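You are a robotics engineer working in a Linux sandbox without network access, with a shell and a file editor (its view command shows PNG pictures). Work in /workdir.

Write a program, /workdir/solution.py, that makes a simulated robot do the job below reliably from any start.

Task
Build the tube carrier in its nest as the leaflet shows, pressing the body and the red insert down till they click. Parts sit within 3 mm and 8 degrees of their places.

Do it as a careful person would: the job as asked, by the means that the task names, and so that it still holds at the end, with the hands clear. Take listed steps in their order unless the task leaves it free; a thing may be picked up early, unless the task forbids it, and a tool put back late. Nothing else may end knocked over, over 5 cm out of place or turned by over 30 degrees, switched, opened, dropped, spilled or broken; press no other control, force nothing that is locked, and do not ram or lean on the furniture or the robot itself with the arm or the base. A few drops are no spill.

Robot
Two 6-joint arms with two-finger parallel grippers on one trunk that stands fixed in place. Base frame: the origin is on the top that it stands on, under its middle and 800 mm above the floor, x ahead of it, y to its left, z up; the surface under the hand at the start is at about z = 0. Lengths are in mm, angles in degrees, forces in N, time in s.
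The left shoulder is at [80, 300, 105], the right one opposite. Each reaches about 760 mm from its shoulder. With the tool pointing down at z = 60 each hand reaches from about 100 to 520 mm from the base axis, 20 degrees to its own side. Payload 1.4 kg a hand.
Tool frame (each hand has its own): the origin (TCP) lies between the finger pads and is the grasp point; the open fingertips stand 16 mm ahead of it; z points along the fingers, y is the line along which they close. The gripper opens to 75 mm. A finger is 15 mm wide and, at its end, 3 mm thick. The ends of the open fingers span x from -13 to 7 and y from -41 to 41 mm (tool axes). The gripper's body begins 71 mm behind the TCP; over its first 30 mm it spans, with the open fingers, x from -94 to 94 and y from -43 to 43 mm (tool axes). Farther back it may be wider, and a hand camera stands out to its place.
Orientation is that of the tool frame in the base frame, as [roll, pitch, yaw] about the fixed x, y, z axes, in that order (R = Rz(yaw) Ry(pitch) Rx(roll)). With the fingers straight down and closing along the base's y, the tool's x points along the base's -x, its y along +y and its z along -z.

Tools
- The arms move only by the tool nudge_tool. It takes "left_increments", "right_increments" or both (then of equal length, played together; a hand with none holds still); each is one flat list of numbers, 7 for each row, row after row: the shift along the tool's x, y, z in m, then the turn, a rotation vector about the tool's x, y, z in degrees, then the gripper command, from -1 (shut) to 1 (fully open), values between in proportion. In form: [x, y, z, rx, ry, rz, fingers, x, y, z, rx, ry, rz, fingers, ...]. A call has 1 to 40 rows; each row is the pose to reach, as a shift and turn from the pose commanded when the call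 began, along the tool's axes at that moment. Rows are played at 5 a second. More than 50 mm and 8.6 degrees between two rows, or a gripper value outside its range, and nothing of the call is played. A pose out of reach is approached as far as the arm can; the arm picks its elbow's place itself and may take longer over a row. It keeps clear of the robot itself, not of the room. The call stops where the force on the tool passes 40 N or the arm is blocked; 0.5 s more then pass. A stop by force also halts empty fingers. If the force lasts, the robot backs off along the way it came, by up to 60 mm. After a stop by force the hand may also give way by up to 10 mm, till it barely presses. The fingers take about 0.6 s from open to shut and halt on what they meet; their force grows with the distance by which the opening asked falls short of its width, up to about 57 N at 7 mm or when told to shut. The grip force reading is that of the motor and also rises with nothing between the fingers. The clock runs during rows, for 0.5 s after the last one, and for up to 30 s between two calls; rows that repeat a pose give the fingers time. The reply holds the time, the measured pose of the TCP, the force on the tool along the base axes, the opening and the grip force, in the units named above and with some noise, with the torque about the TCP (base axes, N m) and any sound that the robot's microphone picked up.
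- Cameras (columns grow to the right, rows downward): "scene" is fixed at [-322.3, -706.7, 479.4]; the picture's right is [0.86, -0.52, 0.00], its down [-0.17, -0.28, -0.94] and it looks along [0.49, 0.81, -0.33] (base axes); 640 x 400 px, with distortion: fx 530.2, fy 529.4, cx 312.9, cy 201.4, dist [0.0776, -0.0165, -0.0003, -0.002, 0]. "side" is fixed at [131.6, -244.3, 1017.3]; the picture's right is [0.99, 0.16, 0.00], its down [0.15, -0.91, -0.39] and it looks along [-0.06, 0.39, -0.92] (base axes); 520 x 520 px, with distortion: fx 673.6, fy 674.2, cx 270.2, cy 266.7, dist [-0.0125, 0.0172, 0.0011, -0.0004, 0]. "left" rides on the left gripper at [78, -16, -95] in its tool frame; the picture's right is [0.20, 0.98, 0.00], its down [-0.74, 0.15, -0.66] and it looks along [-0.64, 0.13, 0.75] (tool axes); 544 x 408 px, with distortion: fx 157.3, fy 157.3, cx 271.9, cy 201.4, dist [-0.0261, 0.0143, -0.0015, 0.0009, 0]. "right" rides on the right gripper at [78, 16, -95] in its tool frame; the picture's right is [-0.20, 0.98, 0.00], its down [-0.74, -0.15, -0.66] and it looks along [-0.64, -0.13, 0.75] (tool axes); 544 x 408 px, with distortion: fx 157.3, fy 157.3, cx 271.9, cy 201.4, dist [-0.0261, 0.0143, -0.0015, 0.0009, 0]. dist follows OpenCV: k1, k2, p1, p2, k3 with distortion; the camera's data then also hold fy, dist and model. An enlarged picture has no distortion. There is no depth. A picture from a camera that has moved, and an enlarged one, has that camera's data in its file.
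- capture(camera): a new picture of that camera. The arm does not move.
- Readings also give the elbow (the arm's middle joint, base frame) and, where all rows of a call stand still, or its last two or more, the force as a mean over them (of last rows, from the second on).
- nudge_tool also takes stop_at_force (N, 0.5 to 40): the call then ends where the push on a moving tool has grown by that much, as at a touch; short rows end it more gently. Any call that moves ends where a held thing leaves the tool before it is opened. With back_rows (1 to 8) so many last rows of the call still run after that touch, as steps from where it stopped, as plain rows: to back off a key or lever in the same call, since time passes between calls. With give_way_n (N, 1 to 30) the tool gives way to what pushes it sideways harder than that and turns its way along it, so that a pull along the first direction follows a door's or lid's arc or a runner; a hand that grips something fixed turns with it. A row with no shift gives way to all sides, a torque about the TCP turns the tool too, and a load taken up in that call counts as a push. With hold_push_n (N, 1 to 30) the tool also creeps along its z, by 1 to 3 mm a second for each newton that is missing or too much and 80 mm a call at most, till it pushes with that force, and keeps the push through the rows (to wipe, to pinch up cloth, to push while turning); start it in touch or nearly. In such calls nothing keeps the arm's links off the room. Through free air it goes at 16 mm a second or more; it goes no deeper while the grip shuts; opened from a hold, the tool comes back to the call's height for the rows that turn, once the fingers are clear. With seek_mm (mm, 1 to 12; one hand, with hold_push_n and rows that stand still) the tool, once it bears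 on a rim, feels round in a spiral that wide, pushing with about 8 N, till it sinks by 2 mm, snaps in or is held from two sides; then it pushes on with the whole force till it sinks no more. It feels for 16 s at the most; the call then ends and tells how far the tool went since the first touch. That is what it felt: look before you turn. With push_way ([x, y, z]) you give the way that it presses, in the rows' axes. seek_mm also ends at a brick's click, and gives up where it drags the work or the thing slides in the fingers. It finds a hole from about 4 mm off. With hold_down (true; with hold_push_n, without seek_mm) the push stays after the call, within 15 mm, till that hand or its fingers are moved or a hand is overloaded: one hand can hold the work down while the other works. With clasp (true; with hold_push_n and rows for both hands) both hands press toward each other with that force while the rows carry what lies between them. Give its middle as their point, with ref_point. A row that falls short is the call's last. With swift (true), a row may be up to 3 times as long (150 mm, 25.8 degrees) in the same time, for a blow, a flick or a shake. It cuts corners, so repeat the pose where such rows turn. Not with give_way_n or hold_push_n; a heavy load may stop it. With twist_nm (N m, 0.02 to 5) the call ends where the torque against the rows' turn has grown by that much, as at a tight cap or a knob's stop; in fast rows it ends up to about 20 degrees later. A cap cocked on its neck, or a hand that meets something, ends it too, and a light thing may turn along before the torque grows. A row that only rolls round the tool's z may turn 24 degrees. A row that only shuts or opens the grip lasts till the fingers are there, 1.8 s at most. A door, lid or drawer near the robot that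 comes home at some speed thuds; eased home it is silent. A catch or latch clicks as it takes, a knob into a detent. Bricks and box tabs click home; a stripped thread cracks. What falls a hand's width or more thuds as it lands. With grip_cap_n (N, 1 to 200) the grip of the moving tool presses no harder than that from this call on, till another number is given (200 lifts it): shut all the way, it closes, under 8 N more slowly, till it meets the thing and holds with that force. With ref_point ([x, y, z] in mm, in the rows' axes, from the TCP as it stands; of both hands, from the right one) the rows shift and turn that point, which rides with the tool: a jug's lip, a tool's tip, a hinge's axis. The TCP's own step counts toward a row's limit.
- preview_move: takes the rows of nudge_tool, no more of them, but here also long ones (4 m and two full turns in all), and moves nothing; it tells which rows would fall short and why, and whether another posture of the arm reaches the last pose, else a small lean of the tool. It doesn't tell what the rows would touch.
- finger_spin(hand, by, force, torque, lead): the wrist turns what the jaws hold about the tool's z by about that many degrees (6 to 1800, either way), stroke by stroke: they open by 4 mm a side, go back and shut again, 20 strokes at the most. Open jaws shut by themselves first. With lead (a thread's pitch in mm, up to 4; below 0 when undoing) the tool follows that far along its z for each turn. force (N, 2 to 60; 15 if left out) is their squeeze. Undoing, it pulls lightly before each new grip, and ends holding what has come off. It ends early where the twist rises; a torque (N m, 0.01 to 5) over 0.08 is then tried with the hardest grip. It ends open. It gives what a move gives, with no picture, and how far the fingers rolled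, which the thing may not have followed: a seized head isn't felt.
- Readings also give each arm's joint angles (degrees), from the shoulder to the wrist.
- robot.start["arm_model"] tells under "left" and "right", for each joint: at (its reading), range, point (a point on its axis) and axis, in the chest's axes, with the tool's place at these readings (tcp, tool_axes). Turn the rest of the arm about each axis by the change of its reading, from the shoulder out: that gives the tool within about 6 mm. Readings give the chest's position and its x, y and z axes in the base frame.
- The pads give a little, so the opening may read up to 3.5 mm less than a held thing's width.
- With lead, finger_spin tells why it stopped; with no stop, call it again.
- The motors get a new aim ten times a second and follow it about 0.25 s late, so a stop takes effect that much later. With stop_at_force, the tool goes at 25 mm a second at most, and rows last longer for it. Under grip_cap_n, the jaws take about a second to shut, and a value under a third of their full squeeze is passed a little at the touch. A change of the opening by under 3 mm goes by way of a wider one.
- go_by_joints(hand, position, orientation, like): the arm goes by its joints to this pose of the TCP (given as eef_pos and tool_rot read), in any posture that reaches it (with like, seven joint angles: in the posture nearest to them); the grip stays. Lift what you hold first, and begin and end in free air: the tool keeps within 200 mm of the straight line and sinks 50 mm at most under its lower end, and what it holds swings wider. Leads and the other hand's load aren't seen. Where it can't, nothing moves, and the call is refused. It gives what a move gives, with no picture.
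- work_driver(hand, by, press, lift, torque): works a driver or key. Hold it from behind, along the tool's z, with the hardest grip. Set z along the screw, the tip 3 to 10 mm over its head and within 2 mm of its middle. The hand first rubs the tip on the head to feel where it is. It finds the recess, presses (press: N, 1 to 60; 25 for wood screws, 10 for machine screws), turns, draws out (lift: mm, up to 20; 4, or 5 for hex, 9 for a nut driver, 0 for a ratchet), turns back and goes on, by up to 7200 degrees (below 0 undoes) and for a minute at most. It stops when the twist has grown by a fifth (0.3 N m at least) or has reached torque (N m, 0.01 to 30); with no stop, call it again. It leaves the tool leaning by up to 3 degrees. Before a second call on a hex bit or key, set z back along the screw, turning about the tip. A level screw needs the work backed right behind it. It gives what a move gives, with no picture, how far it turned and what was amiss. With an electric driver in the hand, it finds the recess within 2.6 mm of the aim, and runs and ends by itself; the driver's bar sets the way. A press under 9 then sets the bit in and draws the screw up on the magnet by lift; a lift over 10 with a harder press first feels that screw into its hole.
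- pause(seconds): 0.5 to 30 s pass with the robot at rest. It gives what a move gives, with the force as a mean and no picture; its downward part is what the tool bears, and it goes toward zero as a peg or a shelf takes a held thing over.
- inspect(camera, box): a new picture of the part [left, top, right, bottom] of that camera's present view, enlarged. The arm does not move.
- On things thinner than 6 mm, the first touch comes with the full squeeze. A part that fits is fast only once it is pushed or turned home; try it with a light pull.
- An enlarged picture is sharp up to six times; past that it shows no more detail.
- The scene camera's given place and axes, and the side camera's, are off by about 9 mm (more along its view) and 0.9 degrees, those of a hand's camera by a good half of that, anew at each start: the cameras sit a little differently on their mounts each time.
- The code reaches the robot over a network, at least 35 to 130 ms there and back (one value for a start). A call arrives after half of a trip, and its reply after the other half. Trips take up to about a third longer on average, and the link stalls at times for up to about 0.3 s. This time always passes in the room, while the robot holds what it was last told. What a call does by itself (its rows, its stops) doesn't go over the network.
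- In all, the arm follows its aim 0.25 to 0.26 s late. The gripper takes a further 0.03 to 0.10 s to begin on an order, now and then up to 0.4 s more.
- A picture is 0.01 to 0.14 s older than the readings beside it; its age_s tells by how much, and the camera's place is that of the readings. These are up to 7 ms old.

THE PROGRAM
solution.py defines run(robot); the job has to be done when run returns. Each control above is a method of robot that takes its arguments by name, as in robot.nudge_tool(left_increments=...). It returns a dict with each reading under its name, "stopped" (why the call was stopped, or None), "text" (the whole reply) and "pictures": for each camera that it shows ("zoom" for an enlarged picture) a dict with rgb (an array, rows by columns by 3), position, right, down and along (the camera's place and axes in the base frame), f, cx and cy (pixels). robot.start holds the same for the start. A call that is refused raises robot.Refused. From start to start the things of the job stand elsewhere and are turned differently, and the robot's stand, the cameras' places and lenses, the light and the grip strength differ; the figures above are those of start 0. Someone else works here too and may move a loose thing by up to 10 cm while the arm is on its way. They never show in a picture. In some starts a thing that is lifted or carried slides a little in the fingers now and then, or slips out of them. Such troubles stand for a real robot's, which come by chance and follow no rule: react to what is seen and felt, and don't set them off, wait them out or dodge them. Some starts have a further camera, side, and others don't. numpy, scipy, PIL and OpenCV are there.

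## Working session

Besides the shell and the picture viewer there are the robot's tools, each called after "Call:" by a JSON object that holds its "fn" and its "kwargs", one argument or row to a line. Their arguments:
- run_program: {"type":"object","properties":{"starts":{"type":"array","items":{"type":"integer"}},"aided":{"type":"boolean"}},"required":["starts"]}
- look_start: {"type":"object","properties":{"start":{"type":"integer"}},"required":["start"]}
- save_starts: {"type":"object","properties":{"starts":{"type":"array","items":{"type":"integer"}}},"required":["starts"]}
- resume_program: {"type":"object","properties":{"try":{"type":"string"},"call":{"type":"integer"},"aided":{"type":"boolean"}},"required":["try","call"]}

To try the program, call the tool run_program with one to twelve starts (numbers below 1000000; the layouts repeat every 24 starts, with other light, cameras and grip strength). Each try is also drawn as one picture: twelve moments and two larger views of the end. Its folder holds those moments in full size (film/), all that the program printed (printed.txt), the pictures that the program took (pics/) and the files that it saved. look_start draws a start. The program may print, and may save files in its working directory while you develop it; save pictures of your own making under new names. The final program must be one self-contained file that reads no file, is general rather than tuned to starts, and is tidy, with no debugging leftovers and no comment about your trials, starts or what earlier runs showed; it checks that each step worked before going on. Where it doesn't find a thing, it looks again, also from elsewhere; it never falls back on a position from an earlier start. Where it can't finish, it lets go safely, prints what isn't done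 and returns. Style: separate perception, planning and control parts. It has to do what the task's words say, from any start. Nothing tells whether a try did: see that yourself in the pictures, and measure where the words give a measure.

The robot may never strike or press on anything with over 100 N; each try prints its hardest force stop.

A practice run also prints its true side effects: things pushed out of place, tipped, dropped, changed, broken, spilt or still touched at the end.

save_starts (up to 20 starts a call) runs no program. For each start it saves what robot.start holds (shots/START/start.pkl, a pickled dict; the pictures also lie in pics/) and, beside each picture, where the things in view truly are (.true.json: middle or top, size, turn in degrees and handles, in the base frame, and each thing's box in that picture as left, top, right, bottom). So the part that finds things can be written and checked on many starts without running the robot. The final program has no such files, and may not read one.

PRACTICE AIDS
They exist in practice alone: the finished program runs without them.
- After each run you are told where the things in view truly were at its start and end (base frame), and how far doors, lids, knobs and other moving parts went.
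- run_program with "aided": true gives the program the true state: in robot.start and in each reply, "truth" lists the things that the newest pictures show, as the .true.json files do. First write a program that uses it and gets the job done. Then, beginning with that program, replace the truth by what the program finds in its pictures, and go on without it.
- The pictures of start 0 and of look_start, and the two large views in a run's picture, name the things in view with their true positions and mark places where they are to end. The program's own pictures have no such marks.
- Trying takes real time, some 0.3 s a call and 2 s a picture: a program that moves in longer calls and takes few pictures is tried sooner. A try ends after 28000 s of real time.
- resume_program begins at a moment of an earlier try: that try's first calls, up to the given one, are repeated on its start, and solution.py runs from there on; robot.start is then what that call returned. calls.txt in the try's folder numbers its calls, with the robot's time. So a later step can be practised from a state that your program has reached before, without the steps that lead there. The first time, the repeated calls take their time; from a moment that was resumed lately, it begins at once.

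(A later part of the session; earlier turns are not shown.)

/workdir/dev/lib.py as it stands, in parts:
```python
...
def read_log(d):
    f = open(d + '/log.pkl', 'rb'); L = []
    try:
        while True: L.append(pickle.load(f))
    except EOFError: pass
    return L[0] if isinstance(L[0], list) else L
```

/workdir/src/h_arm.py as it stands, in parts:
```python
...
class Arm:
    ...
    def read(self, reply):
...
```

```bash
cd /workdir; sed -n 793,955p runs/019_start15/trace.txt | cut -c1-300 | sed 's/{.stopped.*/STOP/' 
```

```text
== place insert #339 t405
   #340 t407 l n4 d[ 51.8 -84.8 -11.7] g0  -> p[181.2 159.1 120. ] F[ 0.8  0.  -0.1] op25.6 
      truth foot[184.0, 149.0, 15.0] ring[184.0, 150.0, 21.0] capsule[183.0, 150.0, 21.0] body[184.0, 149.0, 38.0] insert[179.0, 151.0, 92.0]
== put_in insert #340 t407
      truth foot[184.0, 149.0, 15.0] ring[184.0, 150.0, 21.0] capsule[183.0, 150.0, 21.0] body[184.0, 149.0, 38.0] insert[179.0, 151.0, 92.0]
  #341 look nest p[183.4 160.6   9.6] lean[ 1.5 -1.7] sup 0.95 | foot [ 0.5 -0.7  0. ] 0.63 | body [ 0.5 -0.7 17. ] 0.89 || held insert p[-1.3 -0.1 38.2] lean[-0.2 -0.4] sup 0.75 at [-3.7  0.7 72.1] lean [-0.2  0.5]
   #342 t409 l n1 d[-4.4  0.1  6.1] g0  -> p[183.8 159.1 114.8] F[0.3 0.6 0.6] op25.6 
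      truth foot[184.0, 149.0, 15.0] ring[184.0, 150.0, 21.0] capsule[183.0, 150.0, 21.0] body[184.0, 149.0, 38.0] insert[181.0, 150.0, 87.0]
   #343 t410 l n1 d[-1.2 -0.4  1. ] g0  -> p[184.6 158.4 113.3] F[ 0.7  0.  -0.5] op25.6 
      truth foot[184.0, 149.0, 15.0] ring[184.0, 150.0, 21.0] capsule[183.0, 150.0, 21.0] body[184.0, 149.0, 38.0] insert[182.0, 150.0, 86.0]
   #344 t411 l n1 d[-0.6 -0.2 -0.5] g0  -> p[184.5 158.4 113.3] F[-0.2  0.1  0.3] op25.6 
      truth foot[184.0, 149.0, 15.0] ring[184.0, 150.0, 21.0] capsule[183.0, 150.0, 21.0] body[184.0, 149.0, 38.0] insert[182.0, 150.0, 86.0]
      truth foot[184.0, 149.0, 15.0] ring[184.0, 150.0, 21.0] capsule[183.0, 150.0, 21.0] body[184.0, 149.0, 38.0] insert[182.0, 150.0, 86.0]
  #345 look nest p[183.9 160.7  10. ] lean[ 1.5 -1.7] sup 0.86 | foot [ 0.6 -0.7  0. ] 0.73 | body [ 0.6 -0.7 17. ] 0.90 || held insert p[-1.3 -0.1 38.2] lean[-0.2 -0.3] sup 0.76 at [-1.  -0.2 65.1] lean [0.3 0.5]
   #346 t413 l n1 d[-1.2  0.1 12.1] g0  -> p[186.1 158.2 101.9] F[ 0.9 -0.2  0.7] op25.6 
      truth foot[184.0, 149.0, 15.0] ring[184.0, 150.0, 21.0] capsule[183.0, 150.0, 21.0] body[184.0, 149.0, 38.0] insert[184.0, 149.0, 74.0]
   #347 t414 l n1 d[0.3 0.  0.8] g0  -> p[185.6 158.1 101.4] F[-0.8  0.   0.6] op25.6 
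      truth foot[184.0, 149.0, 15.0] ring[184.0, 150.0, 21.0] capsule[183.0, 150.0, 21.0] body[184.0, 149.0, 38.0] insert[184.0, 149.0, 74.0]
      truth foot[184.0, 149.0, 15.0] ring[184.0, 150.0, 21.0] capsule[183.0, 150.0, 21.0] body[184.0, 149.0, 38.0] insert[184.0, 149.0, 74.0]
  #348 look nest p[183.8 160.3  10. ] lean[ 1.4 -1.7] sup 0.86 | foot [ 0.6 -0.7  0. ] 0.78 | body [ 0.6 -0.7 17. ] 0.86 || held insert p[-1.3 -0.1 38.1] lean[-0.2 -0.3] sup 0.72 at [ 0.7 -0.6 53.3] lean [0.2 0.6]
   #349 t416 l n1 d[ 0.  -0.   2.8] g0  -> p[186.4 158.   98.7] F[-0.4 -0.6  0. ] op25.6 
      truth foot[184.0, 149.0, 15.0] ring[184.0, 150.0, 21.0] capsule[183.0, 150.0, 21.0] body[184.0, 149.0, 38.0] insert[184.0, 149.0, 71.0]
   #350 t417 l n1 d[ 0.6 -0.1  0.2] g0  -> p[185.8 158.3  97.7] F[ 0.4  0.2 -0.3] op25.6 
      truth foot[184.0, 149.0, 15.0] ring[184.0, 150.0, 21.0] capsule[183.0, 150.0, 21.0] body[184.0, 149.0, 38.0] insert[183.0, 150.0, 70.0]
   #351 t418 l n1 d[ 0.2 -0.2 -0.9] g0  -> p[185.8 158.4  97.7] F[-0.2 -0.6 -0.1] op25.6 
      truth foot[184.0, 149.0, 15.0] ring[184.0, 150.0, 21.0] capsule[183.0, 150.0, 21.0] body[184.0, 149.0, 38.0] insert[183.0, 150.0, 70.0]
      truth foot[184.0, 149.0, 15.0] ring[184.0, 150.0, 21.0] capsule[183.0, 150.0, 21.0] body[184.0, 149.0, 38.0] insert[183.0, 150.0, 70.0]
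  #352 look nest p[184.3 160.1   9.9] lean[ 1.4 -1.6] sup 0.90 | foot [ 0.6 -0.7  0. ] 0.78 | body [ 0.6 -0.7 17. ] 0.87 || held insert p[-1.3 -0.1 38.1] lean[-0.2 -0.3] sup 0.74 at [ 0.4 -0.3 49.7] lean [0.3 0.5]
   #353 t422 l n12 d[-0.3  0.1 23.2] g0 feel -> p[185.4 158.6  75.5] F[ 0.9  1.2 -0.2] op25.6 
      truth foot[184.0, 150.0, 15.0] ring[184.0, 150.0, 21.0] capsule[183.0, 150.0, 21.0] body[184.0, 150.0, 38.0] insert[183.0, 150.0, 48.0]
      truth foot[184.0, 150.0, 15.0] ring[184.0, 150.0, 21.0] capsule[183.0, 150.0, 21.0] body[184.0, 150.0, 38.0] insert[183.0, 150.0, 48.0]
  #354 look nest p[184.6 159.3   9.8] lean[ 1.2 -1.5] sup 0.91 | foot [ 0.6 -0.4  0. ] 0.79 | body [ 0.7 -0.4 17. ] 0.91 || held insert p[-1.3 -0.1 38. ] lean[-0.2 -0.3] sup 0.77 at [ 0.4 -0.  27.6] lean [0.2 0.4]
   #355 t424 l n1 d[0.  0.1 4. ] g0  -> p[186.  158.4  73.8] F[-0.1 -0.5  3.7] op25.6 {'heard': 'snap'}
      truth foot[184.0, 150.0, 15.0] ring[184.0, 150.0, 21.0] capsule[183.0, 150.0, 21.0] body[184.0, 150.0, 38.0] insert[184.0, 150.0, 46.0]
   #356 t424 l n1 d[0.  0.1 4. ] g0  -> p[185.9 158.2  73.6] F[-0.7 -0.8  9.1] op25.6 
      truth foot[184.0, 150.0, 14.0] ring[184.0, 150.0, 21.0] capsule[183.0, 150.0, 21.0] body[184.0, 150.0, 38.0] insert[184.0, 150.0, 46.0]
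   #357 t425 l n1 d[0.  0.1 4. ] g0  -> p[184.9 158.6  73.1] F[ 0.8 -0.4 11.6] op25.6 
      truth foot[184.0, 150.0, 14.0] ring[184.0, 150.0, 21.0] capsule[183.0, 150.0, 21.0] body[183.0, 150.0, 38.0] insert[183.0, 150.0, 46.0]
   #358 t426 l n1 d[0.  0.1 4. ] g0  -> p[185.3 159.   72.9] F[ 1.  -1.2 13.7] op25.6 {'heard': 'pop'}
      truth foot[183.0, 150.0, 14.0] ring[183.0, 150.0, 21.0] capsule[183.0, 150.0, 21.0] body[183.0, 150.0, 37.0] insert[183.0, 150.0, 46.0]
   #359 t427 l n1 d[0.1 0.1 4. ] g0  -> p[185.1 158.8  72.7] F[ 0.8 -0.7 18.2] op25.6 
      truth foot[183.0, 150.0, 14.0] ring[183.0, 150.0, 21.0] capsule[183.0, 150.0, 21.0] body[183.0, 150.0, 37.0] insert[183.0, 150.0, 46.0]
   #360 t428 l n1 d[0.1 0.1 4. ] g0  -> p[184.7 158.2  72.2] F[ 1.1  0.5 20.8] op25.6 
      truth foot[183.0, 150.0, 14.0] ring[183.0, 150.0, 21.0] capsule[183.0, 150.0, 21.0] body[183.0, 150.0, 37.0] insert[183.0, 150.0, 46.0]
   #361 t429 l n1 d[0.1 0.1 4. ] g0  -> p[183.8 158.3  72. ] F[ 0.5  1.  22.8] op25.6 
      truth foot[183.0, 150.0, 14.0] ring[183.0, 150.0, 21.0] capsule[183.0, 150.0, 21.0] body[183.0, 150.0, 37.0] insert[183.0, 150.0, 46.0]
   #362 t430 l n1 d[0.1 0.1 4. ] g0  -> p[183.2 158.9  69.8] F[ 1.   1.3 25.5] op25.7 
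      truth foot[183.0, 149.0, 14.0] ring[183.0, 150.0, 21.0] capsule[182.0, 150.0, 21.0] body[183.0, 150.0, 37.0] insert[183.0, 150.0, 46.0]
   #363 t430 l n1 d[0.  0.1 4. ] g0  -> p[182.8 158.9  68.8] F[ 0.3  1.4 30.1] op25.6 
      truth foot[183.0, 149.0, 14.0] ring[183.0, 150.0, 21.0] capsule[182.0, 150.0, 21.0] body[183.0, 149.0, 37.0] insert[183.0, 149.0, 46.0]
   #364 t431 l n2 d[  0.8   1.  -30.1] g0  -> p[184.3 157.9  72.8] F[-0.5  1.3  2. ] op25.6 
      truth foot[183.0, 149.0, 14.0] ring[183.0, 149.0, 21.0] capsule[182.0, 149.0, 21.0] body[183.0, 149.0, 37.0] insert[183.0, 149.0, 46.0]
   #365 t432 l n1 d[ 0.9  1.  -2. ] g0  -> p[184.4 158.2  72.9] F[-0.2  0.8  3. ] op25.6 
      truth foot[183.0, 149.0, 15.0] ring[183.0, 150.0, 21.0] capsule[182.0, 150.0, 21.0] body[183.0, 149.0, 38.0] insert[183.0, 149.0, 46.0]
   #366 t433 l n1 d[ 0.5  0.6 -3. ] g0  -> p[183.2 160.5  73.7] F[-0.3 -0.4 -0.4] op25.6 
      truth foot[182.0, 150.0, 15.0] ring[182.0, 151.0, 21.0] capsule[181.0, 150.0, 21.0] body[181.0, 151.0, 38.0] insert[181.0, 151.0, 46.0]
   #367 t434 l n2 d[-0. -0. -0.] g38  -> p[182.5 162.4  72.3] F[0.2 1.  0.4] op37.5 
      truth foot[182.0, 150.0, 15.0] ring[182.0, 151.0, 21.0] capsule[181.0, 150.0, 21.0] body[181.0, 151.0, 38.0] insert[181.0, 151.0, 46.0]
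   #368 t435 l n2 d[  0.2  -0.5 -30. ] g38  -> p[182.2 162.  100.9] F[-0.3  0.4 -0.5] op37.5 
      truth foot[182.0, 150.0, 15.0] ring[182.0, 151.0, 21.0] capsule[181.0, 150.0, 21.0] body[181.0, 151.0, 38.0] insert[181.0, 151.0, 46.0]
== recover  #368 t435
   #369 t436 l n2 d[0. 0. 0.] g50  -> p[182.1 161.6 100.8] F[ 0.9  0.1 -0.5] op49.8 
      truth foot[182.0, 150.0, 15.0] ring[182.0, 151.0, 21.0] capsule[181.0, 150.0, 21.0] body[181.0, 151.0, 38.0] insert[181.0, 151.0, 46.0]
== find nest #369 t436
== survey  #369 t436
== fetch insert #369 t436
== pick insert #369 t436
== get_over insert #369 t436
== find insert #369 t436
== survey  #369 t436
  mount [ 75.8 -21.3 -94.1] trust 0.99
      truth foot[182.0, 150.0, 15.0] ring[182.0, 151.0, 21.0] capsule[181.0, 150.0, 21.0] body[181.0, 151.0, 38.0] insert[181.0, 151.0, 46.0]
      truth foot[182.0, 150.0, 15.0] ring[182.0, 151.0, 21.0] capsule[181.0, 150.0, 21.0] body[181.0, 151.0, 38.0] insert[181.0, 151.0, 46.0]
  #371 recognise near [210.  158.   10.6] -> insert p[201.6 156.7  -0.7] lean[56.7  7. ] sup 0.75 axis [9.9 1.2 0.7] mid [215.5 158.4   0.3] ev 3
  way [216.7 -40.3 105.   47.4  -0. ] clear 11 merit 5 open 42
   #372 t446 l n5 d[-41.3  12.4  -5.8] g42  -> p[225.  160.6 107.9] F[-0.7  0.6 -0.5] op42.8 
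      truth foot[182.0, 150.0, 15.0] ring[182.0, 151.0, 21.0] capsule[181.0, 150.0, 21.0] body[181.0, 151.0, 38.0] insert[181.0, 151.0, 46.0]
      truth foot[182.0, 150.0, 15.0] ring[182.0, 151.0, 21.0] capsule[181.0, 150.0, 21.0] body[181.0, 151.0, 38.0] insert[181.0, 151.0, 46.0]
      truth foot[182.0, 150.0, 15.0] ring[182.0, 151.0, 21.0] capsule[181.0, 150.0, 21.0] body[181.0, 151.0, 38.0] insert[181.0, 151.0, 46.0]
  #374 look nest p[187.6 169.9 -13.8] lean[ 0.3 -2.4] sup 0.40 | foot [ 1.3 -0.1 -0. ] 0.36 | body [ 1.4 -0.1 17. ] 0.32
      truth foot[182.0, 150.0, 15.0] ring[182.0, 151.0, 21.0] capsule[181.0, 150.0, 21.0] body[181.0, 151.0, 38.0] insert[181.0, 151.0, 46.0]
  #375 recognise near [215.5 158.4   0.3] -> insert p[197.4 174.8  28.2] lean[-19.9 -13.6] sup 0.52 axis [-3.5 -2.4 -9.1] mid [192.5 171.5  15.6] ev 6
  refreshed trunk trunk p[0. 0. 0.] lean[0. 0.] sup 0.00 clutter [] leaflet [361.7 315.8   4.9]
== find insert #375 t446
== survey  #375 t446
  mount [ 75.8 -21.3 -94.1] trust 0.99
      truth foot[182.0, 150.0, 15.0] ring[182.0, 151.0, 21.0] capsule[181.0, 150.0, 21.0] body[181.0, 151.0, 38.0] insert[181.0, 151.0, 46.0]
      truth foot[182.0, 150.0, 15.0] ring[182.0, 151.0, 21.0] capsule[181.0, 150.0, 21.0] body[181.0, 151.0, 38.0] insert[181.0, 151.0, 46.0]
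  #377 recognise near [192.  172.   10.6] -> insert p[186.5 165.3  39. ] lean[10.8 13.9] sup 0.53 axis [ 1.9  2.4 -9.5] mid [189.1 168.7  25.7] ev 7
      truth foot[182.0, 150.0, 15.0] ring[182.0, 151.0, 21.0] capsule[181.0, 150.0, 21.0] body[181.0, 151.0, 38.0] insert[181.0, 151.0, 46.0]
  #378 recognise near [186.4 157.6  62.8] -> insert p[180.1 161.4  36.8] lean[ 1.7 -1.8] sup 0.93 axis [ 0.3 -0.3 10. ] mid [180.5 160.9  50.8] ev 69
  way [185.4 -49.1 105.2  29.9  -2.2] clear 5 merit 5 open 42
   #379 t474 l n5 d[43.1  4.6  2.7] g42  -> p[185.8 157.8 105.6] F[-0.2  0.4  0.4] op42.8 
      truth foot[182.0, 150.0, 15.0] ring[182.0, 151.0, 21.0] capsule[181.0, 150.0, 21.0] body[181.0, 151.0, 38.0] insert[181.0, 151.0, 46.0]
      truth foot[182.0, 150.0, 15.0] ring[182.0, 151.0, 21.0] capsule[181.0, 150.0, 21.0] body[181.0, 151.0, 38.0] insert[181.0, 151.0, 46.0]
      truth foot[182.0, 150.0, 15.0] ring[182.0, 151.0, 21.0] capsule[181.0, 150.0, 21.0] body[181.0, 151.0, 38.0] insert[181.0, 151.0, 46.0]
  #381 look nest p[182.2 160.7  11.2] lean[-0.7 -0. ] sup 0.54 | foot [ 0.7 -0.5 -0. ] 0.71 | body [ 0.8 -0.4 17. ] 0.48
      truth foot[182.0, 150.0, 15.0] ring[182.0, 151.0, 21.0] capsule[181.0, 150.0, 21.0] body[181.0, 151.0, 38.0] insert[181.0, 151.0, 46.0]
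  #382 recognise near [180.5 160.9  50.8] -> insert p[182.2 161.   36.5] lean[ 1.  -1.7] sup 0.86 axis [ 0.2 -0.3 10. ] mid [182.5 160.6  50.5] ev 50
  refreshed trunk trunk p[0. 0. 0.] lean[0. 0.] sup 0.00 clutter [] leaflet [361.7 315.8   4.9]
  way [186.7 -48.9 105.  -29.8  -1.9] clear 5 merit 5 open 42
   #383 t490 l n1 d[2.9 1.  0.7] g42  -> p[182.5 160.  104.5] F[ 0.2 -1.1  0.7] op42.8 
      truth foot[182.0, 150.0, 15.0] ring[182.0, 151.0, 21.0] capsule[181.0, 150.0, 21.0] body[181.0, 151.0, 38.0] insert[181.0, 151.0, 46.0]
== grip  #383 t490
      truth foot[182.0, 150.0, 15.0] ring[182.0, 151.0, 21.0] capsule[181.0, 150.0, 21.0] body[181.0, 151.0, 38.0] insert[181.0, 151.0, 46.0]
  #384 look insert p[182.4 160.7  36.5] lean[ 1.1 -1.7] sup 0.86 in tool [-1.5 -1.  68. ]
   #385 t491 l n1 d[-1.3 -0.7  4. ] g42  -> p[182.1 160.1 101.7] F[-0.6  0.   0.3] op42.8 
      truth foot[182.0, 150.0, 15.0] ring[182.0, 151.0, 21.0] capsule[181.0, 150.0, 21.0] body[181.0, 151.0, 38.0] insert[181.0, 151.0, 46.0]
   #386 t492 l n1 d[-1.6 -0.6  1.2] g42  -> p[183.3 158.7 100.6] F[ 0.   0.  -0.5] op42.8 
      truth foot[182.0, 150.0, 15.0] ring[182.0, 151.0, 21.0] capsule[181.0, 150.0, 21.0] body[181.0, 151.0, 38.0] insert[181.0, 151.0, 46.0]
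      truth foot[182.0, 150.0, 15.0] ring[182.0, 151.0, 21.0] capsule[181.0, 150.0, 21.0] body[181.0, 151.0, 38.0] insert[181.0, 151.0, 46.0]
  #387 look insert p[182.6 160.5  36.4] lean[ 1.1 -1.7] sup 0.86 in tool [-0.3 -0.  64.2]
   #388 t493 l n1 d[-0.7 -0.1 13.2] g42  -> p[183.3 158.5  87.8] F[ 0.1 -1.2  0.5] op42.8 
      truth foot[182.0, 150.0, 15.0] ring[182.0, 151.0, 21.0] capsule[181.0, 150.0, 21.0] body[181.0, 151.0, 38.0] insert[181.0, 151.0, 46.0]
   #389 t493 l n1 d[-0.4  0.3  0.4] g42  -> p[183.5 158.9  86.8] F[ 0.8 -0.9  0.2] op42.8 
      truth foot[182.0, 150.0, 15.0] ring[182.0, 151.0, 21.0] capsule[181.0, 150.0, 21.0] body[181.0, 151.0, 38.0] insert[181.0, 151.0, 46.0]
      truth foot[182.0, 150.0, 15.0] ring[182.0, 151.0, 21.0] capsule[181.0, 150.0, 21.0] body[181.0, 151.0, 38.0] insert[181.0, 151.0, 46.0]
  #390 look insert p[183.  160.6  36.3] lean[ 1.2 -1.8] sup 0.83 in tool [-0.3  0.2 50.5]
   #391 t495 l n1 d[-0.6  0.1  2. ] g42  -> p[183.8 159.4  85.2] F[ 0.6 -1.3  0.7] op42.8 
      truth foot[182.0, 150.0, 15.0] ring[182.0, 151.0, 21.0] capsule[181.0, 150.0, 21.0] body[181.0, 151.0, 38.0] insert[181.0, 151.0, 46.0]
   #392 t496 l n1 d[-0.4 -0.2  0.4] g42  -> p[185.  159.1  84.2] F[-1.4  0.9 -0.1] op42.8 
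      truth foot[182.0, 150.0, 15.0] ring[182.0, 151.0, 21.0] capsule[181.0, 150.0, 21.0] body[181.0, 151.0, 38.0] insert[181.0, 151.0, 46.0]
   #393 t497 l n1 d[ 0.4 -0.3 -0.6] g42  -> p[184.3 159.1  84.1] F[-0.4 -0.5  1.4] op42.8 
      truth foot[182.0, 150.0, 15.0] ring[182.0, 151.0, 21.0] capsule[181.0, 150.0, 21.0] body[181.0, 151.0, 38.0] insert[181.0, 151.0, 46.0]
      truth foot[182.0, 150.0, 15.0] ring[182.0, 151.0, 21.0] capsule[181.0, 150.0, 21.0] body[181.0, 151.0, 38.0] insert[181.0, 151.0, 46.0]
  #394 look insert p[183.1 160.5  36.3] lean[ 1.2 -1.7] sup 0.83 in tool [ 0.4 -0.2 47.8]
   #395 t499 l n5 d[-0.1 -0.2  9.3] g42 feel -> p[184.2 159.1  75.7] F[ 0.4 -0.5  0.2] op42.8 
      truth foot[182.0, 150.0, 15.0] ring[182.0, 151.0, 21.0] capsule[181.0, 150.0, 21.0] body[181.0, 151.0, 38.0] insert[181.0, 151.0, 46.0]
   #396 t500 l n1 d[ 0.  -0.   0.9] g42  -> p[183.3 158.9  74.5] F[-0.5 -0.6  0.1] op42.8 
      truth foot[182.0, 150.0, 15.0] ring[182.0, 151.0, 21.0] capsule[181.0, 150.0, 21.0] body[181.0, 151.0, 38.0] insert[181.0, 151.0, 46.0]
   #397 t501 l n1 d[-0.4  0.3 -0.3] g42  -> p[184.  159.2  74.4] F[ 0.7 -0.2  0.5] op42.8 
      truth foot[182.0, 150.0, 15.0] ring[182.0, 151.0, 21.0] capsule[181.0, 150.0, 21.0] body[181.0, 151.0, 38.0] insert[181.0, 151.0, 46.0]
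      truth foot[182.0, 150.0, 15.0] ring[182.0, 151.0, 21.0] capsule[181.0, 150.0, 21.0] body[181.0, 151.0, 38.0] insert[181.0, 151.0, 46.0]
  #398 look insert p[183.3 159.8  36. ] lean[ 1.5 -1.8] sup 0.80 in tool [-0.1 -0.6 38.4]
   #399 t503 l n2 d[-0.  0.  0.] g0  -> p[183.8 159.6  73.4] F[0.1 0.5 0.4] op25.4 
      truth foot[182.0, 150.0, 15.0] ring[182.0, 151.0, 21.0] capsule[181.0, 150.0, 21.0] body[181.0, 152.0, 38.0] insert[181.0, 152.0, 46.0]
  shut True op 25.4 want 26.4 upright pitch 0
   #400 t504 l n1 d[ -0.    0.1 -20. ] g0  -> p[183.9 160.   90.6] F[-0.3  0.2 -0.4] op25.4 
      truth foot[182.0, 151.0, 15.0] ring[182.0, 151.0, 21.0] capsule[182.0, 151.0, 21.0] body[181.0, 151.0, 55.0] insert[181.0, 152.0, 63.0]
      truth foot[182.0, 151.0, 15.0] ring[182.0, 151.0, 21.0] capsule[182.0, 151.0, 21.0] body[181.0, 151.0, 55.0] insert[181.0, 152.0, 63.0]
  #401 look  || held insert p[-0.8 -0.8 37.1] lean[0.2 1.2] sup 0.68
   #402 t506 l n1 d[  0.6   0.5 -14.4] g0  -> p[184.4 159.  106.1] F[ 0.3  0.5 -1.4] op25.4 
      truth foot[182.0, 151.0, 15.0] ring[182.0, 151.0, 21.0] capsule[182.0, 151.0, 21.0] body[182.0, 151.0, 70.0] insert[182.0, 151.0, 79.0]
== place insert #402 t506
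   #403 t508 l n10 d[  3.3   1.4 -10. ] g0  -> p[184.  160.2 118.4] F[ 0.5  1.1 -0.4] op25.4 
      truth foot[182.0, 151.0, 15.0] ring[182.0, 151.0, 21.0] capsule[182.0, 151.0, 21.0] body[177.0, 149.0, 83.0] insert[177.0, 150.0, 91.0]
== put_in insert #403 t508
      truth foot[182.0, 151.0, 15.0] ring[182.0, 151.0, 21.0] capsule[182.0, 151.0, 21.0] body[177.0, 149.0, 83.0] insert[177.0, 150.0, 91.0]
  #404 look nest p[186.8 160.7 -15. ] lean[-0.3 -0. ] sup 0.30 | foot [ 1.7 -0.6 -0. ] 0.34 | body [ 2.  -0.6 17. ] 0.35 || held insert p[-0.8 -0.8 37.1] lean[0.1 1. ] sup 0.63 at [-1.3 -1.3 96.3] lean [-1.   0.3]
      truth foot[182.0, 151.0, 15.0] ring[182.0, 151.0, 21.0] capsule[182.0, 151.0, 21.0] body[177.0, 149.0, 83.0] insert[177.0, 150.0, 91.0]
  #405 look nest p[195.8 155.4 -24.3] lean[-2.1  2.9] sup 0.39 | foot [ 0.8  0.  -0. ] 0.50 | body [ 0.9  0.2 17. ] 0.39 || held insert p[-0.8 -0.8 37.3] lean[-0.1  1. ] sup 0.63 at [ -7.   -1.5 105.9] lean [ 0.8 -2.8]
   #406 t513 l n3 d[ 0.   7.3 40. ] g0  -> p[192.7 161.7  79.4] F[ 0.2  0.6 -0.4] op25.4 
      truth foot[182.0, 151.0, 15.0] ring[182.0, 151.0, 21.0] capsule[182.0, 151.0, 21.0] body[187.0, 150.0, 45.0] insert[186.0, 151.0, 53.0]
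      truth foot[182.0, 151.0, 15.0] ring[182.0, 151.0, 21.0] capsule[182.0, 151.0, 21.0] body[187.0, 150.0, 45.0] insert[186.0, 151.0, 53.0]
  #407 look nest p[191.2 152.7 -23.4] lean[-1.3  2.5] sup 0.25 | foot [0.3 0.4 0. ] 0.28 | body [ 0.4  0.6 17. ] 0.32 || held insert p[-0.8 -0.7 37.1] lean[0.1 1.1] sup 0.60 at [ 4.5  3.7 66. ] lean [-1.   0.1]
      truth foot[182.0, 151.0, 15.0] ring[182.0, 151.0, 21.0] capsule[182.0, 151.0, 21.0] body[187.0, 150.0, 45.0] insert[186.0, 151.0, 53.0]
  #408 look nest p[190.8 158.7 -11.9] lean[-3.9  1.5] sup 0.25 | foot [ 0.7  0.5 -0. ] 0.35 | body [ 0.7  0.6 17. ] 0.38 || held insert p[-0.8 -0.7 37.2] lean[0. 1.] sup 0.62 at [ 7.2 -0.9 53.8] lean [1.6 1. ]
#408 !! put_in: the nest is not as expected
== recover  #408 t513
   #409 t516 l n2 d[ -1.3   1.2 -25.5] g0  -> p[192.1 163.6 101. ] F[ 0.1 -1.   0. ] op25.4 
      truth foot[182.0, 151.0, 15.0] ring[182.0, 151.0, 21.0] capsule[182.0, 151.0, 21.0] body[186.0, 152.0, 66.0] insert[185.0, 152.0, 75.0]
== set_down  #409 t516
   #410 t520 l n12 d[76.1 90.6 -3.4] g0  -> p[265.2 256.  106.1] F[-0.9 -0.5 -2.3] op25.4 
```

```bash
cd /workdir; head -735 runs/019_start15/trace.txt | grep -n -E '^== (add|set_d)|!!|snap|pop|stopped|False' | cut -c1-160; grep -E "way |!!|out of reach" runs/019_start13/trace.txt | cut -c1-110 | awk '/way/{print; n=0; next} /!!/{print; next} n++==0{print}' | tail -50
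```

```text
25:== add foot #12 t12
147:== add ring #66 t68
245:== add capsule #108 t113
288:#124 !! grip: the capsule has moved
380:   #162 t176 l n19 d[ 20.7 129.3   5. ] g0  -> p[219.7 151.8 106.6] F[-0.8  0.4 -0.4] op0.1 {'stopped': 'stopped in row 16 (left hand): the held thing left 
382:#162 !! place: the capsule is not in the fingers
388:#164 check_seat capsule False
391:#165 check_seat capsule False
475:== set_down  #201 t224
478:#202 !! set_down: the capsule is not in the fingers
609:== add body #260 t303
723:   #311 t365 l n1 d[-0. -0.  4.] g0  -> p[191.2 157.4  56.4] F[-0.5  0.9 14.7] op31.5 {'heard': 'snap'}
735:== add insert #316 t370
  way [ 199.7  -37.   105.  -109.8    0.1] clear 26 merit 15 open 53
  way [206.9 -35.6 105.  -49.8  -0.9] clear 27 merit 16 open 53
  way [122.3 -92.4 105.   40.   -0.3] clear 31 merit 17 open 40
  way [124.1 -91.7 105.   40.1   1.2] clear 31 merit 17 open 40
   #69 t76 l n3 d[-0.4 -1.  53.8] g40  -> p[ 54.9 176.5  76. ] F[ 0.2  0.8 -1.2] op40.0 {'left hand out of rea
#98 !! grip: the fingers met something at the ring
  way [125.1 -92.5 105.  -59.5  -1.4] clear 16 merit 13 open 40
  way [126.5 -90.3 105.  -59.6  -0.2] clear 17 merit 13 open 40
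   #109 t118 l n3 d[-0.8 -0.8 51.4] g40  -> p[ 58.8 174.3  77.4] F[-0.7 -0.6 -0.1] op40.0 {'left hand out of r
#138 !! grip: the fingers met something at the ring
  way [126.6 -90.3 105.   70.1   2. ] clear 16 merit 13 open 40
  way [124.7 -91.8 105.   70.1   1.4] clear 16 merit 13 open 40
   #148 t161 l n3 d[ 2.  -0.6 54. ] g40  -> p[ 55.6 176.2  76.3] F[-0.5 -0.9  1.2] op39.9 {'left hand out of r
#177 !! grip: the fingers met something at the ring
  way [125.2 -92.5 105.  -89.5  -1.5] clear 17 merit 13 open 40
  way [128.2 -89.7 105.  -89.7  -0.7] clear 18 merit 13 open 40
   #187 t204 l n3 d[-0.4 -0.5 50.4] g40  -> p[ 61.  172.6  77.3] F[0.  0.3 0.4] op40.2 {'left hand out of reac
#216 !! grip: the fingers met something at the ring
  way [128.1 -89.9 105.  100.    0.9] clear 15 merit 12 open 40
  way [125.  -91.6 105.  100.1   1.7] clear 14 merit 12 open 40
   #226 t252 l n3 d[ 1.9 -2.3 52. ] g40  -> p[ 56.2 174.3  77.3] F[-0.1  0.5  0.5] op40.3 {'left hand out of r
#255 !! grip: the fingers met something at the ring
  way [126.3 -92.1 105.   40.2   0.6] clear 27 merit 16 open 40
  way [124.8 -91.9 105.   40.1   0.9] clear 31 merit 17 open 40
   #264 t297 l n3 d[ 2.1 -0.6 54.1] g40  -> p[ 55.7 173.4  76.7] F[ 0.1 -0.1  0.9] op40.0 {'left hand out of r
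#293 !! grip: the fingers met something at the ring
  way [126.6 -88.9 105.   76.6 -26.6] clear 28 merit 7 open 40
  way [123.3 -93.1 105.   19.8 -12.4] clear 16 merit 11 open 40
  way [123.3 -93.1 105.   19.8 -12.4] clear 16 merit 11 open 40
  way [122.2 -92.  105.  -59.5  -1.6] clear 15 merit 13 open 40
   #307 t366 l n3 d[-2.9 -2.1 53.4] g40  -> p[ 55.  175.9  75.7] F[-0.8 -1.   0.9] op39.9 {'left hand out of r
#336 !! grip: the fingers met something at the ring
  way [126.6 -88.5 105.   76.8 -26.3] clear 27 merit 7 open 40
  way [123.1 -93.3 105.   19.9 -12.4] clear 16 merit 11 open 40
  way [123.1 -93.3 105.   19.9 -12.4] clear 16 merit 11 open 40
  way [122.5 -91.6 105.  -59.5  -1.8] clear 16 merit 13 open 40
  way [122.5 -91.6 105.  -59.5  -1.8] clear 16 merit 13 open 40
  way [125.9 -90.1 105.  -59.6  -0.3] clear 17 merit 13 open 40
   #356 t463 l n3 d[-1.3 -0.5 51.2] g40  -> p[ 58.7 173.8  77.2] F[-0.2 -0.9  0.5] op40.1 {'left hand out of r
#369 !! grip: the fingers met something at the ring
#369 !! add: the fingers met something at the ring
```

```bash
cd /workdir; for d in runs/01[1-9]*; do f=$d/trace.txt; [ -f $f ] || f=$d/printed.txt; n=$(grep -c "pop" $f); s=$(grep -c "snap" $f); echo $d pop $n snap $s; done | awk '{printf "%s %s/%s; ", $1,$3,$5}'; echo; sed -n 700,735p runs/019_start15/trace.txt | cut -c1-260; python - <<'EOF'
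exec(open('/workdir/dev/lib.py').read())
L=read_log('/workdir/runs/019_start15')
for n in list(range(308,316))+list(range(353,369)):
    k,kw,r=L[n]
    if k=='nudge_tool': print(n, np.array(r['left_tool_rot']), np.array(r['left_moment'])*100, np.array(r['left_wrist_force']), r.get('heard'), [(t['name'].split()[-1],t['tilt'],t['yaw']) for t in r['truth'] if t['name'].split()[-1] in ('foot','body','insert')])
print(L[358][2]['text'][:1500])
EOF
```

```text
runs/011_start14 1/2; runs/012_start14 1/0; runs/013_start14 0/0; runs/014_start1 0/0; runs/014_start14 0/0; runs/014_start15 0/0; runs/014_start18 0/0; runs/014_start21 0/0; runs/014_start3 0/0; runs/015_start0 0/0; runs/015_start14 0/0; runs/015_start5 0/0; runs/016_start14 0/4; runs/017_start0 0/0; runs/017_start1 0/2; runs/017_start10 0/0; runs/017_start11 0/2; runs/017_start2 0/1; runs/017_start3 0/2; runs/017_start4 0/2; runs/017_start5 0/2; runs/017_start6 0/2; runs/017_start7 0/2; runs/017_start8 0/2; runs/017_start9 0/2; runs/018_start14 0/0; runs/018_start7 0/0; runs/019_start12 0/2; runs/019_start13 0/0; runs/019_start15 2/2; runs/019_start16 0/2; 
      truth foot[184.0, 149.0, 15.0] ring[183.0, 149.0, 21.0] capsule[183.0, 149.0, 21.0] body[183.0, 151.0, 48.0] insert[259.0, 219.0, 14.0]
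   #300 t351 l n1 d[-1.1 -0.  -1. ] g0  -> p[190.5 159.8  66.8] F[-0.7  0.1 -0.1] op31.5 
      truth foot[184.0, 149.0, 15.0] ring[183.0, 149.0, 21.0] capsule[183.0, 149.0, 21.0] body[183.0, 151.0, 47.0] insert[259.0, 219.0, 14.0]
      truth foot[184.0, 149.0, 15.0] ring[183.0, 149.0, 21.0] capsule[183.0, 149.0, 21.0] body[183.0, 151.0, 47.0] insert[259.0, 219.0, 14.0]
  #301 look nest p[189.3 160.   10.4] lean[ 0.9 -1.8] sup 0.84 | foot [ 0.1 -0.1 -0. ] 0.47 | ring [-0.5 -1.1  9. ] 0.33 | capsule [-1.1 -0.6  9. ] 0.00 || held body p[-0.6 -0.2 29.8] lean[0.1 0.2] sup 0.74 at [ 0.2  1.1 26.5] lean [ 0.2 -0.3]
      truth foot[184.0, 149.0, 15.0] ring[183.0, 149.0, 21.0] capsule[183.0, 149.0, 21.0] body[183.0, 151.0, 47.0] insert[259.0, 219.0, 14.0]
  #302 look nest p[189.2 160.1  10.4] lean[ 0.8 -1.6] sup 0.89 | foot [ 0.6 -0.9 -0. ] 0.79 | ring [ 0.3 -1.4  9. ] 0.51 | capsule [-0.2 -0.8  9. ] 0.00 || held body p[-0.6 -0.3 29.9] lean[0.1 0.1] sup 0.80 at [ 0.2  1.  26.6] lean [ 0.3 -0.5]
   #303 t356 l n1 d[-1.3 -0.1  1.1] g0  -> p[191.2 158.1  66. ] F[ 0.1  0.8 -1.5] op31.5 
      truth foot[184.0, 149.0, 15.0] ring[183.0, 149.0, 21.0] capsule[183.0, 149.0, 21.0] body[184.0, 150.0, 46.0] insert[259.0, 219.0, 14.0]
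      truth foot[184.0, 149.0, 15.0] ring[183.0, 149.0, 21.0] capsule[183.0, 149.0, 21.0] body[184.0, 150.0, 46.0] insert[259.0, 219.0, 14.0]
  #304 look nest p[189.3 159.7  10.6] lean[ 0.8 -1.8] sup 0.87 | foot [ 0.6 -0.9  0. ] 0.81 | ring [ 0.3 -1.4  9. ] 0.86 | capsule [-0.3 -0.9  9. ] 0.00 || held body p[-0.6 -0.2 29.8] lean[0.1 0.1] sup 0.79 at [ 1.  -0.3 25.6] lean [ 0.2 -0.2]
   #305 t359 l n3 d[-0.5 -0.6  5.6] g0 feel -> p[191.7 155.5  61.6] F[0.2 0.  1.2] op31.5 
      truth foot[184.0, 149.0, 15.0] ring[183.0, 149.0, 21.0] capsule[183.0, 149.0, 21.0] body[184.0, 147.0, 42.0] insert[259.0, 219.0, 14.0]
      truth foot[184.0, 149.0, 15.0] ring[183.0, 149.0, 21.0] capsule[183.0, 149.0, 21.0] body[184.0, 147.0, 42.0] insert[259.0, 219.0, 14.0]
  #306 look nest p[189.7 159.6  10.7] lean[ 0.8 -1.8] sup 0.86 | foot [ 0.6 -0.9 -0. ] 0.84 | ring [ 0.6 -0.9  9. ] 0.93 | capsule [ 0.  -0.4  9. ] 0.00 || held body p[-0.6 -0.2 29.8] lean[0.2 0.1] sup 0.79 at [ 1.4 -3.  21.2] lean [-0.1  0. ]
   #307 t361 l n1 d[-0. -0.  4.] g0  -> p[191.8 155.5  60.5] F[-0.1  0.1  3.2] op31.5 
      truth foot[184.0, 149.0, 14.0] ring[183.0, 149.0, 21.0] capsule[183.0, 149.0, 21.0] body[184.0, 147.0, 41.0] insert[259.0, 219.0, 14.0]
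   #308 t362 l n1 d[-0. -0.  4.] g0  -> p[191.6 155.7  60.1] F[ 0.7 -0.5  7.9] op31.5 
      truth foot[184.0, 149.0, 14.0] ring[183.0, 149.0, 21.0] capsule[183.0, 149.0, 21.0] body[184.0, 148.0, 41.0] insert[259.0, 219.0, 14.0]
   #309 t363 l n1 d[-0. -0.  4.] g0  -> p[191.5 156.   60. ] F[ 0.2 -0.3 11.1] op31.5 
      truth foot[184.0, 149.0, 14.0] ring[183.0, 149.0, 21.0] capsule[183.0, 149.0, 21.0] body[184.0, 148.0, 41.0] insert[259.0, 219.0, 14.0]
   #310 t364 l n1 d[-0. -0.  4.] g0  -> p[191.  157.   59.6] F[ 0.1 -0.3 13.8] op31.5 
      truth foot[184.0, 149.0, 14.0] ring[183.0, 150.0, 22.0] capsule[183.0, 150.0, 21.0] body[183.0, 149.0, 41.0] insert[259.0, 219.0, 14.0]
   #311 t365 l n1 d[-0. -0.  4.] g0  -> p[191.2 157.4  56.4] F[-0.5  0.9 14.7] op31.5 {'heard': 'snap'}
      truth foot[184.0, 149.0, 14.0] ring[184.0, 150.0, 21.0] capsule[183.0, 150.0, 21.0] body[183.0, 149.0, 37.0] insert[259.0, 219.0, 14.0]
   #312 t365 l n1 d[  1.6  -0.3 -14.7] g0  -> p[190.9 157.8  57.4] F[0.2 0.9 0.5] op31.5 
      truth foot[184.0, 149.0, 15.0] ring[184.0, 150.0, 21.0] capsule[183.0, 150.0, 21.0] body[183.0, 149.0, 38.0] insert[259.0, 219.0, 14.0]
   #313 t367 l n2 d[0. 0. 0.] g44  -> p[191.  157.4  57.2] F[-0.3  0.   0.8] op43.5 
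      truth foot[184.0, 149.0, 15.0] ring[184.0, 150.0, 21.0] capsule[183.0, 150.0, 21.0] body[184.0, 149.0, 38.0] insert[259.0, 219.0, 14.0]
   #314 t368 l n2 d[  0.1   0.2 -30. ] g44  -> p[191.3 157.3  84.1] F[-0.4  0.1 -0.5] op43.5 
      truth foot[184.0, 149.0, 15.0] ring[184.0, 150.0, 21.0] capsule[183.0, 150.0, 21.0] body[184.0, 149.0, 38.0] insert[259.0, 219.0, 14.0]
      truth foot[184.0, 149.0, 15.0] ring[184.0, 150.0, 21.0] capsule[183.0, 150.0, 21.0] body[184.0, 149.0, 38.0] insert[259.0, 219.0, 14.0]
  #315 look nest p[188.9 161.2  11. ] lean[ 1.1 -1.9] sup 0.84 | foot [ 0.6 -0.8 -0. ] 0.78 | body [ 0.6 -0.8 17. ] 0.87
   #316 t370 l n2 d[  0.9  -0.  -20.9] g44  -> p[191.6 157.3 103.9] F[-0.1  0.4 -1.5] op43.5 
      truth foot[184.0, 149.0, 15.0] ring[184.0, 150.0, 21.0] capsule[183.0, 150.0, 21.0] body[184.0, 149.0, 38.0] insert[259.0, 219.0, 14.0]
== add insert #316 t370
308 [-179.8   -2.1  102.7] [ 2.  7. -1.] [ 0.7 -0.5  7.9] None [('foot', 1, 86.0), ('body', 0, 149.0), ('insert', 0, 41.0)]
309 [-179.9   -2.3  102.7] [ 5.  6. -2.] [ 0.2 -0.3 11.1] None [('foot', 1, 86.0), ('body', 0, 149.0), ('insert', 0, 41.0)]
310 [-180.    -2.3  102.7] [ 3. 11. -1.] [ 0.1 -0.3 13.8] None [('foot', 1, 86.0), ('body', 1, 149.0), ('insert', 0, 41.0)]
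311 [-180.    -2.2  102.8] [-11.   5.   0.] [-0.5  0.9 14.7] snap [('foot', 1, 86.0), ('body', 1, 149.0), ('insert', 0, 41.0)]
312 [-180.    -2.3  102.8] [-4. -1.  0.] [0.2 0.9 0.5] None [('foot', 1, 86.0), ('body', 1, 149.0), ('insert', 0, 41.0)]
313 [179.9  -2.2 102.7] [ 1.  2. -2.] [-0.3  0.   0.8] None [('foot', 0, 86.0), ('body', 0, 149.0), ('insert', 0, 41.0)]
314 [-179.9   -2.6  102.7] [-3.  1. -1.] [-0.4  0.1 -0.5] None [('foot', 0, 86.0), ('body', 0, 149.0), ('insert', 0, 41.0)]
353 [179.8  -1.5 161. ] [ 0.  2. -2.] [ 0.9  1.2 -0.2] None [('foot', 0, 86.0), ('body', 0, 149.0), ('insert', 1, 42.0)]
355 [179.9  -1.5 161. ] [ 5. -5.  5.] [-0.1 -0.5  3.7] snap [('foot', 1, 86.0), ('body', 1, 149.0), ('insert', 1, 42.0)]
356 [179.9  -1.4 161. ] [11. -9. -1.] [-0.7 -0.8  9.1] None [('foot', 1, 86.0), ('body', 1, 149.0), ('insert', 1, 42.0)]
357 [-179.7   -1.   160.9] [12. -7.  1.] [ 0.8 -0.4 11.6] None [('foot', 1, 86.0), ('body', 1, 149.0), ('insert', 1, 42.0)]
358 [-179.7   -0.9  161. ] [16. -9. -2.] [ 1.  -1.2 13.7] pop [('foot', 1, 86.0), ('body', 1, 149.0), ('insert', 1, 42.0)]
359 [-179.6   -0.9  161. ] [ 17. -12.  -2.] [ 0.8 -0.7 18.2] None [('foot', 1, 86.0), ('body', 1, 149.0), ('insert', 1, 42.0)]
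360 [-179.4   -0.7  161. ] [ 16. -10.   0.] [ 1.1  0.5 20.8] None [('foot', 1, 86.0), ('body', 1, 149.0), ('insert', 1, 42.0)]
361 [-179.3   -0.6  160.9] [ 19. -10.   1.] [ 0.5  1.  22.8] None [('foot', 1, 87.0), ('body', 1, 149.0), ('insert', 1, 42.0)]
362 [-179.3   -1.   161. ] [15. -9.  1.] [ 1.   1.3 25.5] None [('foot', 0, 87.0), ('body', 0, 149.0), ('insert', 1, 42.0)]
363 [-179.2   -1.1  160.9] [ 14. -14.   1.] [ 0.3  1.4 30.1] None [('foot', 0, 87.0), ('body', 1, 149.0), ('insert', 1, 42.0)]
364 [-179.    -0.7  160.9] [ 0. -5.  2.] [-0.5  1.3  2. ] None [('foot', 0, 87.0), ('body', 0, 149.0), ('insert', 0, 42.0)]
365 [-179.1   -0.8  161. ] [-3. -6.  1.] [-0.2  0.8  3. ] None [('foot', 0, 87.0), ('body', 0, 149.0), ('insert', 0, 42.0)]
366 [-179.3   -1.2  161. ] [-4. -2.  1.] [-0.3 -0.4 -0.4] None [('foot', 0, 87.0), ('body', 0, 149.0), ('insert', 0, 42.0)]
367 [-180.   -2.  161.] [-2. -3.  0.] [0.2 1.  0.4] None [('foot', 0, 87.0), ('body', 0, 149.0), ('insert', 0, 42.0)]
368 [179.8  -2.5 160.9] [-1.  0.  0.] [-0.3  0.4 -0.5] None [('foot', 0, 87.0), ('body', 0, 149.0), ('insert', 0, 42.0)]
time: 426.2
left_eef_pos: [185.3, 159.0, 72.9]
left_tool_rot: [-179.7, -0.9, 161.0]
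left_wrist_force: [1.0, -1.2, 13.7]
left_moment: [0.16, -0.09, -0.02]
left_opening: 25.6
left_grip_force: 37.2
left_joint angles: [42.5, -7.6, 0.0, 123.8, 64.6, 89.3, 23.5]
left_elbow: [48.7, 308.9, 366.9]
right_eef_pos: [396.7, -297.0, 119.3]
right_tool_rot: [179.7, -2.1, 179.9]
right_wrist_force: [0.0, 0.3, -0.6]
right_moment: [-0.02, -0.01, -0.01]
right_opening: 74.9
right_grip_force: 0.0
right_joint angles: [0.3, 26.5, 0.0, 73.5, 82.1, 89.7, 0.4]
right_elbow: [197.9, -299.5, 342.2]
left joints allow a turn about the tool's z of: [150.0, -100.0]
chest position: [0.2, -0.0, 104.9]
chest axes: [[1.0, 0.0, 0.0001], [0.0, 1.0, 0.0001], [-0.0001, -0.0001, 1.0]]
heard: pop
```

```bash
cd /workdir; grep -c "robot's body" runs/01[1-9]*/trace.txt | grep -v ':0'; grep -l preview dev/e*.py; python - <<'EOF'
exec(open('/workdir/dev/lib.py').read())
L=read_log('/workdir/runs/019_start13')
for n in (67,69,70,109,148,187,226):
    r=L[n][2]; print(n, r['left_eef_pos'], r['left_joint angles'], r['left_elbow'])
print(L[69][2]['text'][:600])
print(L[0][2]['arm_model']['left'])
EOF
cat dev/e3.py | head -60
```

```text
runs/019_start13/trace.txt:164
runs/019_start15/trace.txt:1
dev/e1.py
dev/e4.py
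67 [55.6, 177.4, 105.2] [82.7, -26.0, 0.0, 128.8, 76.6, 91.0, 31.2] [49.3, 394.9, 341.8]
69 [54.9, 176.5, 76.0] [83.2, -25.7, 0.0, 135.3, 69.7, 91.1, 31.5] [48.2, 394.1, 342.4]
70 [55.1, 176.5, 75.8] [83.1, -25.6, 0.0, 135.3, 69.7, 91.1, 31.5] [49.0, 393.6, 341.1]
109 [58.8, 174.3, 77.4] [106.6, -27.7, 0.0, 136.4, 70.4, 91.5, -43.7] [86.0, 398.9, 339.6]
148 [55.6, 176.2, 76.3] [77.3, -29.3, 0.0, 137.1, 71.8, 91.6, 56.0] [36.3, 407.2, 335.5]
187 [61.0, 172.6, 77.3] [109.9, -32.1, 0.0, 138.5, 72.8, 91.1, -69.2] [103.4, 414.3, 331.3]
226 [56.2, 174.3, 77.3] [74.2, -33.2, 0.0, 138.5, 75.2, 92.0, 83.1] [27.8, 421.8, 324.9]
time: 76.0
left_eef_pos: [54.9, 176.5, 76.0]
left_tool_rot: [179.4, 1.2, 128.3]
left_wrist_force: [0.2, 0.8, -1.2]
left_moment: [-0.01, 0.03, -0.05]
left_opening: 40.0
left_grip_force: 0.0
left_joint angles: [83.2, -25.7, 0.0, 135.3, 69.7, 91.1, 31.5]
left_elbow: [48.2, 394.1, 342.4]
left hand out of reach, approached as far as the arm can: row 2 (row 2: the arm would meet the robot's body; short by 6.0 mm and 0.0 degrees)
right_eef_pos: [396.8, -296.7, 118.5]
right_tool_rot: [179.6, -2.2, 180.0]
right_wrist_force: [0.2, 0.2, 0.6]
right_moment: [0.0, 0.01, 0.0]
right_opening: 75.2
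right_grip_f
{'at': [-15.35, 4.07, 0.0, 99.51, 77.58, 89.74, -15.23], 'range': [[-148.0, 173.0], [-88.0, 118.0], [0.0, 0.0], [2.0, 175.0], [-88.0, 88.0], [2.0, 178.0], [-118.0, 118.0]], 'point': [[60.0, 300.0, -40.9], [79.3, 305.3, 0.0], [79.3, 305.3, 0.0], [97.4, 310.2, 263.4], [340.6, 377.0, 264.2], [377.2, 387.1, 189.4], [338.5, 376.3, 154.9]], 'axis': [[0.0, 0.0, -1.0], [-0.2647, 0.9643, 0.0], [0.0, 0.0, 0.0], [-0.2647, 0.9643, 0.0], [-0.2647, 0.9643, 0.0], [0.9641, 0.2646, -0.0202], [0.0183, 0.0097, 0.9998]], 'slides': [False, False, False, False, False, False, False], 'tcp': [292.1, 374.9, 24.7], 'tool_axes': [[-0.9998, -0.0021, 0.0183], [-0.0022, 1.0, -0.0097], [-0.0183, -0.0097, -0.9998]]}
def run(robot):
    robot = Rec(robot)
    try:
        go(robot)
    finally:
        dump()
def extra(r):
    return [l for l in r['text'].split('\n') if not l.startswith(('left_', 'right_', 'time', 'chest', 'left joints allow'))]
def go(robot):
    L = Arm(robot, 'left')
    T = {t['name'].split()[-1]: np.array(t['centre']) for t in robot.start['truth']}
    c = T['body']
    h = -20
    L.swing([c[0] + 10, c[1], 100], down(h))
    L.line([c[0] + 10, c[1], 62], hold=1)
    r = robot.capture(camera='left')
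    uv = project(r['pictures']['left'], c)[0]
    for ax in range(3):
        for sg, n in [(1, 4), (-1, 8), (1, 4)]:
            for i in range(n):
                L.line(L.cp + L.cR[:, ax] * sg * 1.0)
                zoom_at(robot, 'left', uv, 5)
    for i in range(2):
        robot.pause(seconds=2)
        zoom_at(robot, 'left', uv, 5)
    # side views of the fingers
    L.line([c[0] + 10, c[1], 100])
    cam = robot.start['pictures']['scene']['position']
    p = np.array([230, 440, 100.])
    hh = np.degrees(np.arctan2(cam[1] - p[1], cam[0] - p[0])) - 90
    L.swing(p, down(hh)); L.show()
    L.line([p[0], p[1], 60], hold=1)
    def look(half):
        r = robot.capture(camera='scene')
        uv = project(r['pictures']['scene'], L.p + [0, 0, 0 if half < 40 else 30])[0]
        robot.inspect(camera='scene', box=[int(uv[0] - half * 1.6), int(uv[1] - half), int(uv[0] + half * 1.6), int(uv[1] + half)])
    look(34); look(80)
    L.line(L.cp, g=-1, hold=4); look(34)
    L.line([p[0], p[1], 35], hold=1); L.show()
    r = L.line([p[0], p[1], -5], step=2, stop_at_force=4); L.show(); print(extra(r))
    look(34)
    r = robot.nudge_tool(left_increments=[0, 0, 0, 0, 0, 0, -1] * 3); L.read(r); L.show(); print(extra(r))
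    for i in range(8):
        r = robot.nudge_tool(left_increments=[0, 0, 0.002, 0, 0, 0, -1] * 3); L.read(r); L.show(); print(extra(r), r.get('left_mean force'))
    look(34)
    r = robot.nudge_tool(left_increments=[0, 0, -0.04, 0, 0, 0, -1] * 3); L.read(r); L.show(); print(extra(r))
```

View /workdir/runs/019_start13/film.png

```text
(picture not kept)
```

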